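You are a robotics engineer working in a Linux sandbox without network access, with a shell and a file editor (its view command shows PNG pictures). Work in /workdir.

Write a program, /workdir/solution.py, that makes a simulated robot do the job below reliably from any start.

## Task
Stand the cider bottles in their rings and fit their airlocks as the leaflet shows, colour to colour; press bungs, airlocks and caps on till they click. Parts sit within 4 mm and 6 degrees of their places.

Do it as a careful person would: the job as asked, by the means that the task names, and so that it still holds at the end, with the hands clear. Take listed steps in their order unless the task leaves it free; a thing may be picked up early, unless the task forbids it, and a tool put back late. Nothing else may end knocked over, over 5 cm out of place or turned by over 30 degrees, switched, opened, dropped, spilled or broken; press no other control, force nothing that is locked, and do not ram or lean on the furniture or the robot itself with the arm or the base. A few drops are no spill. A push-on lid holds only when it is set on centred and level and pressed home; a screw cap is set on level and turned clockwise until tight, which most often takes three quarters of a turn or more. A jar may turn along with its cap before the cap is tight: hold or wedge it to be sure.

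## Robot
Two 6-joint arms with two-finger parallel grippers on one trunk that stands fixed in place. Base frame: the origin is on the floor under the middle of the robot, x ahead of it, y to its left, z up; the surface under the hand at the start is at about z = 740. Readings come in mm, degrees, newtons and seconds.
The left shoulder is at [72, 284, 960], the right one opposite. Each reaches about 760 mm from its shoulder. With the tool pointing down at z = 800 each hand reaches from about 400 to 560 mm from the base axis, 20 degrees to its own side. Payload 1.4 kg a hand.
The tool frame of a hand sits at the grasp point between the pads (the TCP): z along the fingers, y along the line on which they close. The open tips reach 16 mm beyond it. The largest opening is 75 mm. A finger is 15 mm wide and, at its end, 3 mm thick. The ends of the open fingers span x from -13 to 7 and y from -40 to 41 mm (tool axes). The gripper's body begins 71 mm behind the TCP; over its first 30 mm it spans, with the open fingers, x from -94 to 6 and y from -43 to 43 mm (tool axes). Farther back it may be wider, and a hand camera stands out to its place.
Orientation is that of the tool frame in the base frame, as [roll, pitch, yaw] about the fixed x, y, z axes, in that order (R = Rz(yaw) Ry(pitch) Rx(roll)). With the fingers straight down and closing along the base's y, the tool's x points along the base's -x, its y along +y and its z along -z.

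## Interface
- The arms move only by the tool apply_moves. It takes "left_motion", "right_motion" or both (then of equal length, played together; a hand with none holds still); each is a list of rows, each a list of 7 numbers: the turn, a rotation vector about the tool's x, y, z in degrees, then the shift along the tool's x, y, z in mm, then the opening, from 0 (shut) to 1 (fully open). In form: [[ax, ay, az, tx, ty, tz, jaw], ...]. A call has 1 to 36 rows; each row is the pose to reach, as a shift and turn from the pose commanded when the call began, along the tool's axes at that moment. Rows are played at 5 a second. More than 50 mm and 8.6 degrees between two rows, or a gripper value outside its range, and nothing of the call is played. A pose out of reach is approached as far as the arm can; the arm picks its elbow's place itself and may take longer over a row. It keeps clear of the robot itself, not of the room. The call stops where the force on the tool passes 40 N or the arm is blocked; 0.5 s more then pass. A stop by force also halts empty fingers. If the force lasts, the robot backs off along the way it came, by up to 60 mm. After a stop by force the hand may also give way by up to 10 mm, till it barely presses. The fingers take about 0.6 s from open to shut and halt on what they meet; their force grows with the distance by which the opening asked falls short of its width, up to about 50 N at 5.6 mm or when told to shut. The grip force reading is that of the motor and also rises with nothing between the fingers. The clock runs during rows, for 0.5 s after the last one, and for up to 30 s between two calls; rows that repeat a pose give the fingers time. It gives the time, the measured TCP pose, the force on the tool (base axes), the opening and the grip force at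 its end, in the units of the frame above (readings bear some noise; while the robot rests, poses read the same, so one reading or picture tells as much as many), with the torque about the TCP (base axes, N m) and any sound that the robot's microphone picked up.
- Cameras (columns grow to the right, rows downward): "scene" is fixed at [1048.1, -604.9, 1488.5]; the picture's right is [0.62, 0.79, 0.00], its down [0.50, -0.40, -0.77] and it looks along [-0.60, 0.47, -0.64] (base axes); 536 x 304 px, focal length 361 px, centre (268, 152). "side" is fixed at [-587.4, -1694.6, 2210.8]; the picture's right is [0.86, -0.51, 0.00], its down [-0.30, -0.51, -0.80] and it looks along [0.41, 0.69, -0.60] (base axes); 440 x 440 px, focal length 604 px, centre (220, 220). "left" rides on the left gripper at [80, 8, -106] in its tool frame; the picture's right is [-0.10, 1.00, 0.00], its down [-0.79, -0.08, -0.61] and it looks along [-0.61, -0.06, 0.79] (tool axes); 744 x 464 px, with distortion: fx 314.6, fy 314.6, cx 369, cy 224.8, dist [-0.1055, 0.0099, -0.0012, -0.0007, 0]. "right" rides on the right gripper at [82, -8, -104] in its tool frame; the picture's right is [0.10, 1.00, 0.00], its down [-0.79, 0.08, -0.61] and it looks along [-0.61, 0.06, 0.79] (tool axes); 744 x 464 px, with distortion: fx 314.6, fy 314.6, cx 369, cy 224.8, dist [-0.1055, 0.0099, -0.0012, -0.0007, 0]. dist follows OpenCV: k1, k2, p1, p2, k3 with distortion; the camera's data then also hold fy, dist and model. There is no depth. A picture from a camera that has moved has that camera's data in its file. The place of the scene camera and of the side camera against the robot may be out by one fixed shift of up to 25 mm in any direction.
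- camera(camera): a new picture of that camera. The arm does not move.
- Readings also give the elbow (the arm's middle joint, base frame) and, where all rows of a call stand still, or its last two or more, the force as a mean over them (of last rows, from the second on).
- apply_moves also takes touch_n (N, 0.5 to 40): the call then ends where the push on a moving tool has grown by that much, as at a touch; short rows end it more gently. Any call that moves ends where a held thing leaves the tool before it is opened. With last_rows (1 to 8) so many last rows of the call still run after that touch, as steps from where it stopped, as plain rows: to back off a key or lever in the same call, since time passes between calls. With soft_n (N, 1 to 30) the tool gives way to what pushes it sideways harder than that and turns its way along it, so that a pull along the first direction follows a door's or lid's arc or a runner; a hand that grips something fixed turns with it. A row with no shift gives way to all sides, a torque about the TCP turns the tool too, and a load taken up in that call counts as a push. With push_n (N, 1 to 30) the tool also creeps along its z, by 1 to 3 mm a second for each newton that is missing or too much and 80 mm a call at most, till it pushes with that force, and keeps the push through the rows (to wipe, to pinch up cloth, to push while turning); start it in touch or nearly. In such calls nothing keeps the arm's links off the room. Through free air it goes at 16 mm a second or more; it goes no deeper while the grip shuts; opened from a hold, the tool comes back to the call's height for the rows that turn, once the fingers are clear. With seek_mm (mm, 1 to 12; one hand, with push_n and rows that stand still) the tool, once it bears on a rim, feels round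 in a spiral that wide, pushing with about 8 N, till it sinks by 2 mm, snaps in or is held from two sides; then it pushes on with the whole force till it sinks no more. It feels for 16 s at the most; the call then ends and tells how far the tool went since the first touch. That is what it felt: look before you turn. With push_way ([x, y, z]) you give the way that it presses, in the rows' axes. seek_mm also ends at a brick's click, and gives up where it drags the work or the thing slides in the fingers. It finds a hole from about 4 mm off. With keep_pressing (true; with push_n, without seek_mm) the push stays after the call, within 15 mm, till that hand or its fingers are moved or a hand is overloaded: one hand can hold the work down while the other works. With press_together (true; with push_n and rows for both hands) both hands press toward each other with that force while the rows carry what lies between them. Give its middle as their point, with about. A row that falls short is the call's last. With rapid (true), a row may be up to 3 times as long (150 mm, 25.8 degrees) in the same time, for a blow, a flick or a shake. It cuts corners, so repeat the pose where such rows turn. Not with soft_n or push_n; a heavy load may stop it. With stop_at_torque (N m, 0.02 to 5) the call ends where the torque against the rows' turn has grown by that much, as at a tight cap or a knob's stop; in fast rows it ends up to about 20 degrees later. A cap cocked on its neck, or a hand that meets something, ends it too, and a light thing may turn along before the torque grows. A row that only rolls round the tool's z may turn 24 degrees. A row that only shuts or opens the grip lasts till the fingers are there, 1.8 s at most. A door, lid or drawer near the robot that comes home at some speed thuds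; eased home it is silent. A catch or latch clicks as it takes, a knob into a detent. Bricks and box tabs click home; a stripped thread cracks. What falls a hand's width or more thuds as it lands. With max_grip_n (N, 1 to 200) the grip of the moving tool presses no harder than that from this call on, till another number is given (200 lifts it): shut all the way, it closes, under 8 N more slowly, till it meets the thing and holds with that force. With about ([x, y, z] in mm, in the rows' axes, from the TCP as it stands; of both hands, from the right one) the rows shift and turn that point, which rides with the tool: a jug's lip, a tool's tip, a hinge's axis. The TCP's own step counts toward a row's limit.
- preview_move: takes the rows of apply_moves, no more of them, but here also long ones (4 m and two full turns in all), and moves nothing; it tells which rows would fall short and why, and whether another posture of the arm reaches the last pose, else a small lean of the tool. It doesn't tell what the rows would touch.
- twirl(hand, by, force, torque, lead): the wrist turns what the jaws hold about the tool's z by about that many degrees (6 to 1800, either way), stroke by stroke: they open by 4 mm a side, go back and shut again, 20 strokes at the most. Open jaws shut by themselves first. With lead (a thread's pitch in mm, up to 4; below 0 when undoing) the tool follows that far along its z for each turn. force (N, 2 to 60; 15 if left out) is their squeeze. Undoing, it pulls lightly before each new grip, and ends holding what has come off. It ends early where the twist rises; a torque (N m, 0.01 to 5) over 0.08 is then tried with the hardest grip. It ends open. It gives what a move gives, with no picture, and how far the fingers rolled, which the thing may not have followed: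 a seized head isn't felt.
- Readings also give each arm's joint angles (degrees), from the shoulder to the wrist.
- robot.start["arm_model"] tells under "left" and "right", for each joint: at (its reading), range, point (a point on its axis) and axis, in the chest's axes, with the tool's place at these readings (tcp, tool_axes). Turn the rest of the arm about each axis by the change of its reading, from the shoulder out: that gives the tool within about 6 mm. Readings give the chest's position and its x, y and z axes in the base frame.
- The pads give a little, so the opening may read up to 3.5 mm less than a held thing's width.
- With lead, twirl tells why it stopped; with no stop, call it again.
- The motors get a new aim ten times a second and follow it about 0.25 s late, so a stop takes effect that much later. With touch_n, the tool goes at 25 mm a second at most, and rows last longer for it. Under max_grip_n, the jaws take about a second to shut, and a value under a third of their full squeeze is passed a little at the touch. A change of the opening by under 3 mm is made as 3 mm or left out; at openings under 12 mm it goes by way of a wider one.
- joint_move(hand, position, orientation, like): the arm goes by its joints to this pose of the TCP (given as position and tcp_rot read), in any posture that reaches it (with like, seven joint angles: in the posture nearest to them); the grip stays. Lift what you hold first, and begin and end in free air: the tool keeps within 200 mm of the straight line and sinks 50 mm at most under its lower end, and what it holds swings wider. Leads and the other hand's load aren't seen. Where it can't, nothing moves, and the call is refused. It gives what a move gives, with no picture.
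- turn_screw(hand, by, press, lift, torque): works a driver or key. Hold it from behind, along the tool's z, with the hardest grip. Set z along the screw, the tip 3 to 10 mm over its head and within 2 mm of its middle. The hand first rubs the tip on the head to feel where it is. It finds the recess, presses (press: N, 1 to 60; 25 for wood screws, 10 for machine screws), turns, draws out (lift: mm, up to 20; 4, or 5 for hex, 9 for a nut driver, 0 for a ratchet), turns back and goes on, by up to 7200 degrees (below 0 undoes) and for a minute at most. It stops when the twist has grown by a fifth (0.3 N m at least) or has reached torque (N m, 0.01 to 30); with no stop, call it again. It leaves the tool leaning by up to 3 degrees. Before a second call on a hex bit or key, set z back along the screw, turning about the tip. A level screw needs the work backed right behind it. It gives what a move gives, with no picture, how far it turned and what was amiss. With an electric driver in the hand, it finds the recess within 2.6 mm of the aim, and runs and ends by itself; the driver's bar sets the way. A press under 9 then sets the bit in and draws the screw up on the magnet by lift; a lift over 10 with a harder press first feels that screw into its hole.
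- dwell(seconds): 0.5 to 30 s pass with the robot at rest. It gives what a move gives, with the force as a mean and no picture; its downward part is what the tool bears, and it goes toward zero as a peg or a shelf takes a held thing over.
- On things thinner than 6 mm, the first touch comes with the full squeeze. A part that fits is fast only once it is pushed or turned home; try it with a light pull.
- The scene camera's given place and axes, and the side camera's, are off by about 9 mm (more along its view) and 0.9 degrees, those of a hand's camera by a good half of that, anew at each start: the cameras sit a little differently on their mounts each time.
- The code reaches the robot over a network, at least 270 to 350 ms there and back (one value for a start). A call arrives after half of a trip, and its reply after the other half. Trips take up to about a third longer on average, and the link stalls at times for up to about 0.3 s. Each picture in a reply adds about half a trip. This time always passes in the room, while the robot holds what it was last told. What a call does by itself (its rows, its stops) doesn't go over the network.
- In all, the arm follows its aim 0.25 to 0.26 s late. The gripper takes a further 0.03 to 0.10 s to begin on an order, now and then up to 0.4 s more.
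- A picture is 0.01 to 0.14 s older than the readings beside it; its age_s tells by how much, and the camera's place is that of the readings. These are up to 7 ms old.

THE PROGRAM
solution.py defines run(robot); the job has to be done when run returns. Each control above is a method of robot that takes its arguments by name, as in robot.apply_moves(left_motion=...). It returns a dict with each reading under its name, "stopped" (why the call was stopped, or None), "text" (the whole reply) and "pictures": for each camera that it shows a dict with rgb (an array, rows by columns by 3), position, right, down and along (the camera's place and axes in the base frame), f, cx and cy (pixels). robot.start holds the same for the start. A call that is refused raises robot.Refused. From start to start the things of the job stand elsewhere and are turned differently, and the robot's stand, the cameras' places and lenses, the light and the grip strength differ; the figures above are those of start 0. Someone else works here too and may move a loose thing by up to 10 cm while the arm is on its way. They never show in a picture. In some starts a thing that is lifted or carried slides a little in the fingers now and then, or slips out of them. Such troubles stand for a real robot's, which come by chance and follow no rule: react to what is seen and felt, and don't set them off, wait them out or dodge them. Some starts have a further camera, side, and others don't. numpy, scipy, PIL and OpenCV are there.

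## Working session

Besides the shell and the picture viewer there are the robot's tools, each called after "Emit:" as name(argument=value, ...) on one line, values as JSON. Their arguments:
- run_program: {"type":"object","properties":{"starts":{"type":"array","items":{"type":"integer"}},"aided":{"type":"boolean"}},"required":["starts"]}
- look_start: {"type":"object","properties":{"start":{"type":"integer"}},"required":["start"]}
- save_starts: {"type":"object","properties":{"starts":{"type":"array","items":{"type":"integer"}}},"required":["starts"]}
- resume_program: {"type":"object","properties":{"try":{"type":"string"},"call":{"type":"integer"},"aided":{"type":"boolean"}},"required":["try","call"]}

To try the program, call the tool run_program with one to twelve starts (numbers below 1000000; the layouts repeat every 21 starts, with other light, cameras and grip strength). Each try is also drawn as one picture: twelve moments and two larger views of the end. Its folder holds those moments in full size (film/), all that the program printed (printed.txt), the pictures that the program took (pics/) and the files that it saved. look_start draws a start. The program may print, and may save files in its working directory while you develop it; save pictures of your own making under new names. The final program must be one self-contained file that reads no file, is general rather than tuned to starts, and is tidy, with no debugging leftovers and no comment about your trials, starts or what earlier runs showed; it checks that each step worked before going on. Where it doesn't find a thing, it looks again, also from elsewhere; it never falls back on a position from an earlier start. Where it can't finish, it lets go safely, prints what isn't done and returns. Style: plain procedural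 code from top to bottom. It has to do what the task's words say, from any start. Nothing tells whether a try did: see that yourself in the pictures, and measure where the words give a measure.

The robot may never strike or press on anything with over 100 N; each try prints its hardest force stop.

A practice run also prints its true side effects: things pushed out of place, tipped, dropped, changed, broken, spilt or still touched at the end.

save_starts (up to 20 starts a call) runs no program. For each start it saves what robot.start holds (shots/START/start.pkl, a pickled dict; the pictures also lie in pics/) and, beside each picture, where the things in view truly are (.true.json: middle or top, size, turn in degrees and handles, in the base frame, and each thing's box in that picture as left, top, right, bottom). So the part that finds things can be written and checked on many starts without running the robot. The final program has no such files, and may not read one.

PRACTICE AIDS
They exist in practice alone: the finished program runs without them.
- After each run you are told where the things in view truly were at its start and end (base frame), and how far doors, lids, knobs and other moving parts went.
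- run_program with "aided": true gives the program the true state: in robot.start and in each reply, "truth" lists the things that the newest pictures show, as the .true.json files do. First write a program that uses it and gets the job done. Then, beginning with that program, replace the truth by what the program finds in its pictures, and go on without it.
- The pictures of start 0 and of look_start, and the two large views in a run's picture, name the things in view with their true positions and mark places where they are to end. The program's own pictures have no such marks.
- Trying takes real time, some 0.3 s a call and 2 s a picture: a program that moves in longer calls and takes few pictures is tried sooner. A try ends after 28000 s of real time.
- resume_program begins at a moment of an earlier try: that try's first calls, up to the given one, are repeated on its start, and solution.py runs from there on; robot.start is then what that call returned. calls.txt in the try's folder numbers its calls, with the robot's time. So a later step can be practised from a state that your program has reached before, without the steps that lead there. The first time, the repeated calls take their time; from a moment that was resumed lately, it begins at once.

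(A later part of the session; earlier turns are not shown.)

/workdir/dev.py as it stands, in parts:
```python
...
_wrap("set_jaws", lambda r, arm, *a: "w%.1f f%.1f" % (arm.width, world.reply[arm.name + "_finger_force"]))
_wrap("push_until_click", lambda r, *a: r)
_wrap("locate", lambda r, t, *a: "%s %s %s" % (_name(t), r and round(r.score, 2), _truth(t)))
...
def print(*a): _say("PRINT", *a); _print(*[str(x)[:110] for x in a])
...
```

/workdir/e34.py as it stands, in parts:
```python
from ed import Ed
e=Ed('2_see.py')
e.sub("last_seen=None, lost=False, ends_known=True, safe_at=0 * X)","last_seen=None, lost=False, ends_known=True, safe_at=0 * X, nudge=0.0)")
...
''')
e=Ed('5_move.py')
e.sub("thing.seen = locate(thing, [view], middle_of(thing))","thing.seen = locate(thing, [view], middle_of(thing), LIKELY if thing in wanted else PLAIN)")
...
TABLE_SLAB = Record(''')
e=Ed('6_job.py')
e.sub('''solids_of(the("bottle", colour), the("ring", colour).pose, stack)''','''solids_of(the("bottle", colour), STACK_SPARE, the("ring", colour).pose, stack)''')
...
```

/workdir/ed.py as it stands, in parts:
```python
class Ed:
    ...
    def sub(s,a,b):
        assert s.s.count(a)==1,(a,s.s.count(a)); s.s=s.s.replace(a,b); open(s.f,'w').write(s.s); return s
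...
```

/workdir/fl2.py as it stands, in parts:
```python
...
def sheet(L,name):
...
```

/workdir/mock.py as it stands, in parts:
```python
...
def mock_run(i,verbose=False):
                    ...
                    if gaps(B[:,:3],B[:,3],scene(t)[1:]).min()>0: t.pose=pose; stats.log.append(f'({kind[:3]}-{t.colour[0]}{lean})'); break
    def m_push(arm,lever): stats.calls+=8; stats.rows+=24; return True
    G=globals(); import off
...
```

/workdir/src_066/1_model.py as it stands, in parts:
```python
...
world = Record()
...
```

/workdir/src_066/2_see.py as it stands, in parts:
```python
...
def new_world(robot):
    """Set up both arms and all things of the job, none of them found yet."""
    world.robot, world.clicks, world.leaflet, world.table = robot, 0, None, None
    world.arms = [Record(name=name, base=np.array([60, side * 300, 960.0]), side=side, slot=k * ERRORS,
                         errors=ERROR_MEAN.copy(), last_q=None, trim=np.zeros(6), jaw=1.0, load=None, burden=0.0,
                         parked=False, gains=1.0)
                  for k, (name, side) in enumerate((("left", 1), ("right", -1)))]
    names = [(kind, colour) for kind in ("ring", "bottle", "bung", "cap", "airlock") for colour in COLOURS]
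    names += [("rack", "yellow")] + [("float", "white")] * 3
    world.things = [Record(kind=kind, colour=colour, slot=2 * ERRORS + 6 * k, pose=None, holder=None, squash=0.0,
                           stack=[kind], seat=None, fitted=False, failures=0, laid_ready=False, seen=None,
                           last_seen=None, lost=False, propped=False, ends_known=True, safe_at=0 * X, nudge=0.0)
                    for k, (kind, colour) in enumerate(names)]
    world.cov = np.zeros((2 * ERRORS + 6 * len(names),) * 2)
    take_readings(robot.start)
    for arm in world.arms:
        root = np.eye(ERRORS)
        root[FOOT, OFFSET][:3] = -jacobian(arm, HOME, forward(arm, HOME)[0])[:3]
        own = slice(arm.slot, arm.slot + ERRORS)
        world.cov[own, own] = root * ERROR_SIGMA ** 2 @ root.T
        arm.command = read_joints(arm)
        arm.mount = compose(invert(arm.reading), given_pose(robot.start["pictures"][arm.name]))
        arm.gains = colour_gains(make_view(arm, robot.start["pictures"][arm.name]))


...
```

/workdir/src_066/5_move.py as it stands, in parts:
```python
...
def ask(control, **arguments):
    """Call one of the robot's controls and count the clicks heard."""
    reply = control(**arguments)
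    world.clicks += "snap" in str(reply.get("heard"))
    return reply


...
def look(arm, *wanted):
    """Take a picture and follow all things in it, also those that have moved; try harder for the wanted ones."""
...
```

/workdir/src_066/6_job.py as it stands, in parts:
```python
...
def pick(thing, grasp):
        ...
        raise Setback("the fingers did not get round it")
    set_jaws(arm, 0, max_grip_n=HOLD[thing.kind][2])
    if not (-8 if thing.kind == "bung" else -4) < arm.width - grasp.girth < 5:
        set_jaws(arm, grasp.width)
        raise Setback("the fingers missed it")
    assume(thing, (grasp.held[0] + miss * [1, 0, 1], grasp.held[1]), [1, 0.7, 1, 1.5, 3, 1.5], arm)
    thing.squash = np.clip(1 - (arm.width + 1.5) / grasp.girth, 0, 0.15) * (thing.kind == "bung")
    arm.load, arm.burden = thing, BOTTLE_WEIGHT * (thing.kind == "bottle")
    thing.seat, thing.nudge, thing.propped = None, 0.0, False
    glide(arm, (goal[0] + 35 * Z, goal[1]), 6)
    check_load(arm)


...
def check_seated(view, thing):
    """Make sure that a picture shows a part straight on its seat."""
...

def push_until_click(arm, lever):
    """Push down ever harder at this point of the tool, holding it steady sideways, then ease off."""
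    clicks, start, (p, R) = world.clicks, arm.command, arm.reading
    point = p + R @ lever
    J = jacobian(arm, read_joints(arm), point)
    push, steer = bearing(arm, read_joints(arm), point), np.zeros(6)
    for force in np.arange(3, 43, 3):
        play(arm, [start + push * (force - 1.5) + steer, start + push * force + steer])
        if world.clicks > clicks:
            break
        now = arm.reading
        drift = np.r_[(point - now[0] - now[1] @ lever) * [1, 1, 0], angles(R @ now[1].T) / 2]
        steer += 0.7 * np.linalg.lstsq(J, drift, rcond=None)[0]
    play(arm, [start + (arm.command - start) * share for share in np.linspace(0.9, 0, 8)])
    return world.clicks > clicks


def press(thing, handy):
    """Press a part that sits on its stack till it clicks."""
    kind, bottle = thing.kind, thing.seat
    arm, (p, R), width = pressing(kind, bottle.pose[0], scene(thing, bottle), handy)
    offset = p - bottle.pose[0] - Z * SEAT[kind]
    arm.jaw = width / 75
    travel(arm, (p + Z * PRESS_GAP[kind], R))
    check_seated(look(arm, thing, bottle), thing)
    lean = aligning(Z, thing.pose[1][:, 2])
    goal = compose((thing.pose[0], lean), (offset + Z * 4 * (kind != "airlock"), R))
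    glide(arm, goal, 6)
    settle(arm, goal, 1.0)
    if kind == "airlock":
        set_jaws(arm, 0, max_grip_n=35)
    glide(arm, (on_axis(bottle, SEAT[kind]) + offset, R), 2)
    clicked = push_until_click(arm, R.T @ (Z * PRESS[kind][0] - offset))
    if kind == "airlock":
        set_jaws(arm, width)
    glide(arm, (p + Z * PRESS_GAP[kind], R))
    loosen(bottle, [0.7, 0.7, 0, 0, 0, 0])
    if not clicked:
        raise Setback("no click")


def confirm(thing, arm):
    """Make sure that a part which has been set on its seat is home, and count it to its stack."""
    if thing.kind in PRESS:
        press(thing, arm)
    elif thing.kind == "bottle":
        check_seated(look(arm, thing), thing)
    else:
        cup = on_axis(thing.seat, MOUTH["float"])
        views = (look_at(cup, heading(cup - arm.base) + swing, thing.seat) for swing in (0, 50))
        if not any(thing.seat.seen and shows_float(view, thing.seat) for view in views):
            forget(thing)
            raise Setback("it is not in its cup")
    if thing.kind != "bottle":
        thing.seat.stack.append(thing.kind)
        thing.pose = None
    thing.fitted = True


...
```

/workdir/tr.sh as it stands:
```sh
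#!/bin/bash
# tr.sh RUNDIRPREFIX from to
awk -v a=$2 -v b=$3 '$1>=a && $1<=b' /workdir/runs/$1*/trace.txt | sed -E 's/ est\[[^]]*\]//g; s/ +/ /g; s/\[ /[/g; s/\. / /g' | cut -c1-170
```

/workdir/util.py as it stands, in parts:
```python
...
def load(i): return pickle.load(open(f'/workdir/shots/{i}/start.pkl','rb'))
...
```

```bash
cd /workdir; grep -n "STRESS drop cap" runs/067_start853829/trace.txt; n=$(grep "STRESS drop cap" runs/067_start853829/trace.txt | awk '{print $1}'); ./tr.sh 067_start853829 $n 975 | grep -v "locate\|     open" | grep -v "settle\|set_jaws" | head -90 | cut -c1-140
```

```text
409:736 1462.4 STRESS drop cap-r [ 493.   31. 1019.]
736 1462.4 HEARD/STOP thud None
736 1462.4 STRESS drop cap-r [493 31 1019.]
737 1466.8 PRINT red cap: it slipped from the fingers
737 1466.8 recover 
741 1472.5 look bot-r[0.95 n120 s0.7] t0 err[-0.2 2.8 0.6] t0
741 1472.5 find_askew False t0 err[82.9 75.7 236.1] t0
743 1476.2 look bot-r[0.95 n120 s2.1] t0 err[-0.2 2.8 0.6] t0
743 1476.2 shows_float True [[226.0, 237.0, 244.0], [183.0, 88.0, 77.0]]
743 1476.2 find_askew False t0 err[82.9 75.7 236.1] t0
743 1476.2 search cap-r 
751 1497.9 pick cap-r ('l', [-39.0, 512.0, 760.0, 20.0, 38.0, 0.0], np.float64(40.0))
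754 1507.4 look cap-r[1.00 n79 s2.6] t0 err[-2.5 1.5 0.4] t0
756 1510.2 look cap-r[1.00 n85 s2.7] t0 err[-3.7 2.2 0.3] t0
759 1517.8 insert left bot-r 
760 1517.8 look cap-r[0.91 n81 s0.8] t0 err[-3.3 1.6 -0.6] t0
763 1524.2 look cap-r[0.99 n67 s1.1] t1 err[-1.4 4 1.4] t0 | bot-r[0.99 n97 s1.3] t0 err[0 2.9 0.7] t0
765 1526.5 look cap-r[0.94 n66 s0.8] t0 err[-0.8 3 1.5] t0 | bot-r[0.94 n83 s1.4] t0 err[-0 2.8 0.7] t0
769 1533.7 hook_on True [0.4 0.3 -5.1]
771 1535.2 look cap-r[0.90 n56 s0.5] t1 err[-1 3.7 0.6] t0 | bot-r[0.97 n101 s1.4] t0 err[-0.6 2.5 -0.3] t1
771 1535.2 sink True
773 1539.3 press cap-r left 
775 1541.1 look cap-r[0.94 n61 s1.2] t0 err[0.3 2.8 0.1] t0 | bot-r[0.92 n61 s1.0] t0 err[0.3 2.6 0.7] t0
786 1556.9 HEARD/STOP snap stopped in row 2 (left hand): the force on the tool passed its limit at 40 N (the readings are from after the sto
786 1556.9 PRINT red cap: stopped in row 2 (left hand): the force on the tool passed its limit at 40 N (the readings are from after the stop
786 1556.9 recover 
787 1558.6 press cap-r left 
789 1560.1 look cap-r[0.95 n62 s3.9] t0 err[-0.8 2.2 0.9] t0 | bot-r[0.87 n55 s1.5] t0 err[-0.6 1.7 0.7] t0
807 1585.4 push_until_click False
808 1586.8 PRINT red cap: no click
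808 1586.8 recover 
808 1586.8 press cap-r left 
810 1588.3 look cap-r[0.92 n60 s3.7] t0 err[-0.8 2.5 0.8] t0 | bot-r[0.89 n57 s0.8] t0 err[-0.3 2.2 0.7] t0
827 1611.5 HEARD/STOP None stopped in row 2 (left hand): the force on the tool passed its limit at 40 N (the readings are from after the sto
827 1611.5 PRINT red cap: stopped in row 2 (left hand): the force on the tool passed its limit at 40 N (the readings are from after the stop
827 1611.5 recover 
828 1613.2 press cap-r left 
830 1614.7 look cap-r[1.00 n67 s1.3] t0 err[-0.8 1.6 0.7] t0 | bot-r[0.94 n60 s1.9] t0 err[-0.3 1.4 0.7] t0
844 1633.8 HEARD/STOP None stopped in row 2 (left hand): the force on the tool passed its limit at 40 N (the readings are from after the sto
844 1633.8 PRINT red cap: stopped in row 2 (left hand): the force on the tool passed its limit at 40 N (the readings are from after the stop
844 1633.8 recover 
845 1635.5 press cap-r left 
847 1637.1 look cap-r[0.98 n64 s3.6] t0 err[-0.7 1.8 0.7] t0 | bot-r[0.91 n58 s1.4] t0 err[-0.2 1.5 0.7] t0
866 1663.8 push_until_click False
867 1665.3 PRINT red cap: no click
867 1665.3 recover 
867 1665.3 press cap-r left 
869 1666.8 look cap-r[0.99 n67 s3.8] t0 err[-0.7 1.9 0.7] t0 | bot-r[0.92 n56 s1.5] t0 err[-0.2 1.7 0.7] t0
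888 1693.0 push_until_click False
889 1694.4 PRINT red cap: no click
889 1694.4 recover 
889 1694.4 press cap-r left 
891 1695.9 look cap-r[0.95 n62 s0.4] t0 err[-1 2.1 0.7] t0 | bot-r[0.85 n52 s1.9] t0 err[-0.1 1.6 0.7] t0
908 1719.4 HEARD/STOP None stopped in row 2 (left hand): the force on the tool passed its limit at 40 N (the readings are from after the sto
908 1719.4 PRINT red cap: stopped in row 2 (left hand): the force on the tool passed its limit at 40 N (the readings are from after the stop
908 1719.4 recover 
909 1721.0 press cap-r left 
911 1722.5 look cap-r[1.00 n66 s1.2] t0 err[-0.7 3.1 0.7] t0 | bot-r[0.95 n60 s1.0] t0 err[0 2.6 0.7] t0
930 1749.0 push_until_click False
931 1750.4 PRINT red cap: no click
931 1750.4 recover 
931 1750.4 press cap-r left 
933 1751.9 look cap-r[0.95 n62 s1.1] t0 err[-0.6 3.1 0.7] t0 | bot-r[0.92 n60 s0.4] t0 err[0.2 2.5 0.7] t0
952 1777.9 push_until_click False
953 1779.4 PRINT red cap: no click
953 1779.4 recover 
953 1779.4 press cap-r left 
955 1781.0 look cap-r[0.94 n61 s1.1] t0 err[-0.5 3.2 0.7] t0 | bot-r[0.89 n55 s0.6] t0 err[0.1 2.5 0.7] t0
972 1804.0 HEARD/STOP None stopped in row 2 (left hand): the force on the tool passed its limit at 41 N (the readings are from after the sto
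972 1804.0 PRINT red cap: stopped in row 2 (left hand): the force on the tool passed its limit at 41 N (the readings are from after the stop
972 1804.0 recover 
975 1812.9 PRINT Not fitted: red cap
```

```bash
cd /workdir; python - <<'E'
import pickle,numpy as np,glob,collections
s,L=pickle.load(open('runs/067_start853829/log.pkl','rb'))
for i in range(774,787):
    kw,r=L[i]
    if 'left_motion' in kw: print(i,len(kw['left_motion']),r['left_position'],r['left_contact_force'],r.get('heard'),r['left_joint angles'])
E
for f in runs/05[89]_*/trace.txt runs/06[0167]_*/trace.txt; do echo -n "$(grep -c 'snap' $f) "; done; echo; grep -h -A1 "snap" runs/0[56]*/trace.txt | grep -v snap | grep -v "^--" | awk '{print $3,$4}' | sort | uniq -c | sort -rn | head; grep -h "HEARD" runs/0[56]*/trace.txt | awk '{print $4,$5,$6}' | sort | uniq -c
```

```text
775 4 [546.0, 45.3, 1021.0] [0.1, -1.1, -0.5] None [27.8, 39.8, 0.0, 47.3, 53.7, 89.5, -3.4]
776 1 [544.7, 45.4, 1021.1] [2.4, -1.8, 0.2] None [27.8, 39.3, 0.0, 48.2, 53.2, 89.5, -3.3]
777 4 [547.3, 44.1, 1020.0] [3.0, -1.3, 4.5] None [27.8, 38.8, 0.0, 49.7, 51.3, 89.5, -3.3]
778 2 [543.8, 44.3, 1018.4] [-2.5, 1.3, 2.2] None [27.9, 38.6, 0.0, 50.1, 51.8, 89.4, -3.2]
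779 2 [544.7, 45.0, 1017.6] [1.5, 0.0, 9.2] None [27.8, 38.9, 0.0, 49.8, 52.0, 89.4, -3.2]
780 2 [545.4, 45.3, 1016.1] [-0.3, 0.0, 12.3] None [27.7, 39.2, 0.0, 49.4, 52.3, 89.3, -3.2]
781 2 [544.4, 44.9, 1015.3] [-1.6, -0.4, 14.9] None [27.8, 38.9, 0.0, 50.2, 51.8, 89.3, -3.2]
782 2 [545.5, 45.9, 1014.0] [-1.9, 0.2, 17.9] None [27.6, 39.2, 0.0, 49.9, 52.0, 89.1, -3.2]
783 2 [545.0, 44.4, 1012.6] [-2.4, 1.0, 19.6] None [27.9, 39.1, 0.0, 50.4, 51.5, 89.4, -3.2]
784 2 [545.0, 45.7, 1009.9] [-2.7, 1.5, 21.1] None [27.7, 39.3, 0.0, 50.6, 51.5, 89.2, -3.2]
785 2 [555.0, 40.1, 1017.9] [4.0, -1.2, 6.0] snap [27.8, 39.0, 0.0, 50.9, 48.2, 89.5, -3.4]
786 4 [537.5, 48.3, 1036.4] [-2.5, 2.1, -1.9] None [28.0, 38.7, 0.0, 45.3, 56.9, 89.6, -3.3]
 9 8 9 9 9 9 9 9 9 9 9 9 9 9 9 9 9 9 8 9 9 9 9 9 
    371 push_until_click True
      1 PRINT red
     19 None stopped in
    371 snap None 
      1 snap stopped in
      9 thud None 
      5 thud stopped in
      4 thud, thud Nonegrep: runs/05[89]_*/trace.txt: No such file or directory
```

```bash
cd /workdir; python - <<'E'
from ed import Ed
e=Ed('6_job.py')
e.sub('''    clicks, start, (p, R) = world.clicks, arm.command, arm.reading
''','''    start, (p, R) = arm.command, arm.reading
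''')
e.sub('''        if world.clicks > clicks:
''','''        if world.clicked:
''')
e.sub('''    return world.clicks > clicks
''','')
e.sub('''    check_seated(look(arm, thing, bottle), thing)
    lean =''','''    check_seated(look(arm, thing, bottle), thing)
    if world.clicked:  # it went home in a move that was then stopped
        return
    lean =''')
e.sub('''    clicked = push_until_click(''','''    push_until_click(''')
e.sub('''    if not clicked:
''','''    if not world.clicked:
''')
e.sub('''    thing.fitted = True
''','''    thing.fitted, world.clicked = True, False
''')
e.sub('''    thing.seat, thing.nudge, thing.propped = None, 0.0, False
''','''    thing.seat, thing.nudge, thing.propped, world.clicked = None, 0.0, False, False
''')
e=Ed('5_move.py')
e.sub('''and count the clicks heard.''','''and note whether a click is heard.''')
e.sub('''    world.clicks += "snap" in''','''    world.clicked |= "snap" in''')
Ed('2_see.py').sub('world.robot, world.clicks, world.leaflet, world.table = robot, 0, None, None','world.robot, world.clicked, world.leaflet, world.table = robot, False, None, None')
E
grep -n "clicks" src/*.py mock.py dev.py; sed -i 's/stats.calls+=8; stats.rows+=24; return True/stats.calls+=8; stats.rows+=24; world.clicked=True/' mock.py; sed -i 's/_wrap("push_until_click", lambda r, \*a: r)/_wrap("push_until_click", lambda r, *a: world.clicked)/' dev.py
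n=$(grep "STRESS drop bun" runs/067_start853829/trace.txt | awk '{print $1}'); ./tr.sh 067_start853829 $n $((n+75)) | grep -v "     open" | grep -v "settle\|locate flo" | head -60 | cut -c1-140
```

```text
src/6_job.py:347:    """Press a part that sits on its stack till it clicks."""
230 458.6 STRESS drop bun-b [534 -263 864.]
231 462.5 set_jaws w0.0 f9.5
231 462.5 PRINT blue bung: it slipped from the fingers
231 462.5 recover 
232 464.1 set_jaws w20.0 f0.1
232 464.1 search bun-b 
236 471.2 locate bun-b None true[[502.0, -226.0, 753.0]]
239 481.4 locate bun-b 0.92 t180 err[-0.8 1.1 -0 ] t180
239 481.4 pick bun-b ('r', [9.0, 441.0, 758.0, 30.0, 48.0, 0.0], np.float64(34.0))
242 491.6 look bun-b[1.00 n76 s2.0] t180 err[-1.5 0.6 -0.2] t180
244 494.4 look bun-b[1.00 n69 s0.7] t180 err[-1.2 0.8 -0.3] t180
248 501.9 set_jaws w30.7 f10.2
249 504.3 put_down right 
250 504.3 look bun-b[0.94 n58 s1.4] t179 err[-0.5 1.4 -0.2] t180
254 519.2 look bun-b[0.99 n86 s1.1] t107 err[-2.1 0.7 -0.8] t106
257 524.7 set_jaws w50.7 f0.0
258 526.5 pick bun-b ('r', [-41.0, 383.0, 767.0, 78.0, -16.0, 0.0], np.float64(34.0))
262 539.0 look bun-b[1.00 n65 s2.7] t90 err[-1.7 0.5 0.9] t90
262 539.0 PRINT blue bung: it has moved
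262 539.0 recover 
262 539.0 pick bun-b ('r', [-41.0, 374.0, 767.0, 90.0, -12.0, 0.0], np.float64(34.0))
264 541.8 look bun-b[1.00 n66 s1.0] t90 err[-2.2 0.6 0.6] t90
266 544.7 look bun-b[1.00 n81 s0.6] t90 err[-2.3 0.6 0.4] t90
272 554.5 set_jaws w28.2 f11.2
273 556.8 insert right bot-b 
274 556.8 look bun-b[0.94 n81 s1.8] t90 err[-1.7 1.3 -0.8] t90
277 565.1 look bun-b[0.83 n71 s1.3] t0 err[-0.1 1.7 1.4] t0 | bot-b UNSEEN[none] t0 err[0.2 1.8 1.5] t0
279 568.3 find_slid None t0 err[0.2 1.6 1.7] t0
279 568.3 look bun-b UNSEEN[0.46 n40 s3.3] t0 err[0.2 1.6 1.7] t0 | bot-b UNSEEN[none] t0 err[0.2 1.8 1.5] t0
279 568.3 PRINT blue bung: the held part is not seen
279 568.3 recover 
280 570.9 put_down right 
281 570.9 find_slid None t0 err[0.4 1.9 1.7] t0
281 570.9 look bun-b UNSEEN[0.45 n39 s3.2] t0 err[0.4 1.9 1.7] t0
284 580.3 find_slid None t63 err[-1.4 0.1 0.1] t63
284 580.3 look bun-b UNSEEN[0.44 n38 s2.9] t63 err[-1.4 0.1 0.1] t63
288 587.1 set_jaws w51.1 f0.1
289 588.9 pick bun-b ('r', [-42.0, 352.0, 769.0, -0.0, 12.0, 0.0], np.float64(34.0))
291 590.8 look bun-b[0.99 n68 s0.6] t63 err[-2.2 -0.4 1.6] t63
293 593.5 look bun-b[0.99 n80 s0.7] t63 err[-2 -0.7 1.4] t63
295 599.0 set_jaws w28.6 f9.9
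296 601.2 insert right bot-b 
297 601.2 look bun-b[0.92 n80 s1.5] t63 err[-0.6 0 0.1] t63
299 607.4 look bun-b[0.87 n76 s1.4] t0 err[0.4 1.7 1.2] t1 | bot-b UNSEEN[none] t0 err[0.2 1.7 1.5] t0
301 610.5 find_slid None t0 err[0.3 2.2 1.4] t1
301 610.5 look bun-b UNSEEN[0.51 n44 s3.0] t0 err[0.3 2.2 1.4] t1 | bot-b UNSEEN[none] t0 err[0.2 1.7 1.5] t0
301 610.5 PRINT blue bung: the held part is not seen
301 610.5 recover 
302 613.0 put_down right 
303 613.0 find_slid None t0 err[0.5 1.6 1.3] t0
303 613.0 look bun-b UNSEEN[0.44 n38 s3.0] t0 err[0.5 1.6 1.3] t0
```

```bash
cd /workdir; python - <<'E'
import pickle,numpy as np,cv2,util
s,L=pickle.load(open('runs/067_start853829/log.pkl','rb'))
ims=[]
for i in (273,276,278,283,296,298,300):
    kw,r=L[i]
    p=r['pictures']['right']; im=cv2.imdecode(p['rgb'],1)
    print(i,r.get('right_gripper_width'),r.get('right_finger_force'))
    ims.append(cv2.resize(im[150:330,260:480],None,fx=2,fy=2,interpolation=cv2.INTER_CUBIC))
util.sheet(ims,'view/a.png',4)
print([(i,L[i][1].get('right_gripper_width')) for i in range(271,303)])
E
grep -n "squash" src/*.py
```

```text
273 None None
276 None None
278 None None
283 None None
296 None None
298 None None
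300 None None
[(271, 28.2), (272, 28.2), (273, None), (274, 28.2), (275, 28.2), (276, None), (277, 30.9), (278, None), (279, 31.1), (280, None), (281, 31.1), (282, 31.1), (283, None), (284, 31.1), (285, 31.1), (286, 31.1), (287, 51.1), (288, 51.1), (289, 54.1), (290, None), (291, 54.1), (292, None), (293, 54.1), (294, 28.6), (295, 28.6), (296, None), (297, 28.6), (298, None), (299, 30.9), (300, None), (301, 31.0), (302, None)]
src/2_see.py:14:    world.things = [Record(kind=kind, colour=colour, slot=2 * ERRORS + 6 * k, pose=None, holder=None, squash=0.0,
src/2_see.py:238:    """The convex pieces of a thing and of what is fitted to it; a held one is squashed between the jaws."""
src/2_see.py:240:    R = pose[1] @ (np.eye(3) - thing.squash * np.outer(*thing.pose[1][[1, 1]])) if thing.holder else pose[1]
src/2_see.py:382:    The unknowns are its shift and turn, the edge bias, this outline's own shift and bias, and its squash.
src/2_see.py:390:    give = 0.3 * thing.squash if thing.holder else 0
src/2_see.py:519:    fingers = Record(kind="fingers", colour="dark", pose=(0 * X, np.eye(3)), holder=arm, squash=0.0,
src/6_job.py:35:    thing.squash = np.clip(1 - (arm.width + 1.5) / grasp.girth, 0, 0.15) * (thing.kind == "bung")
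```

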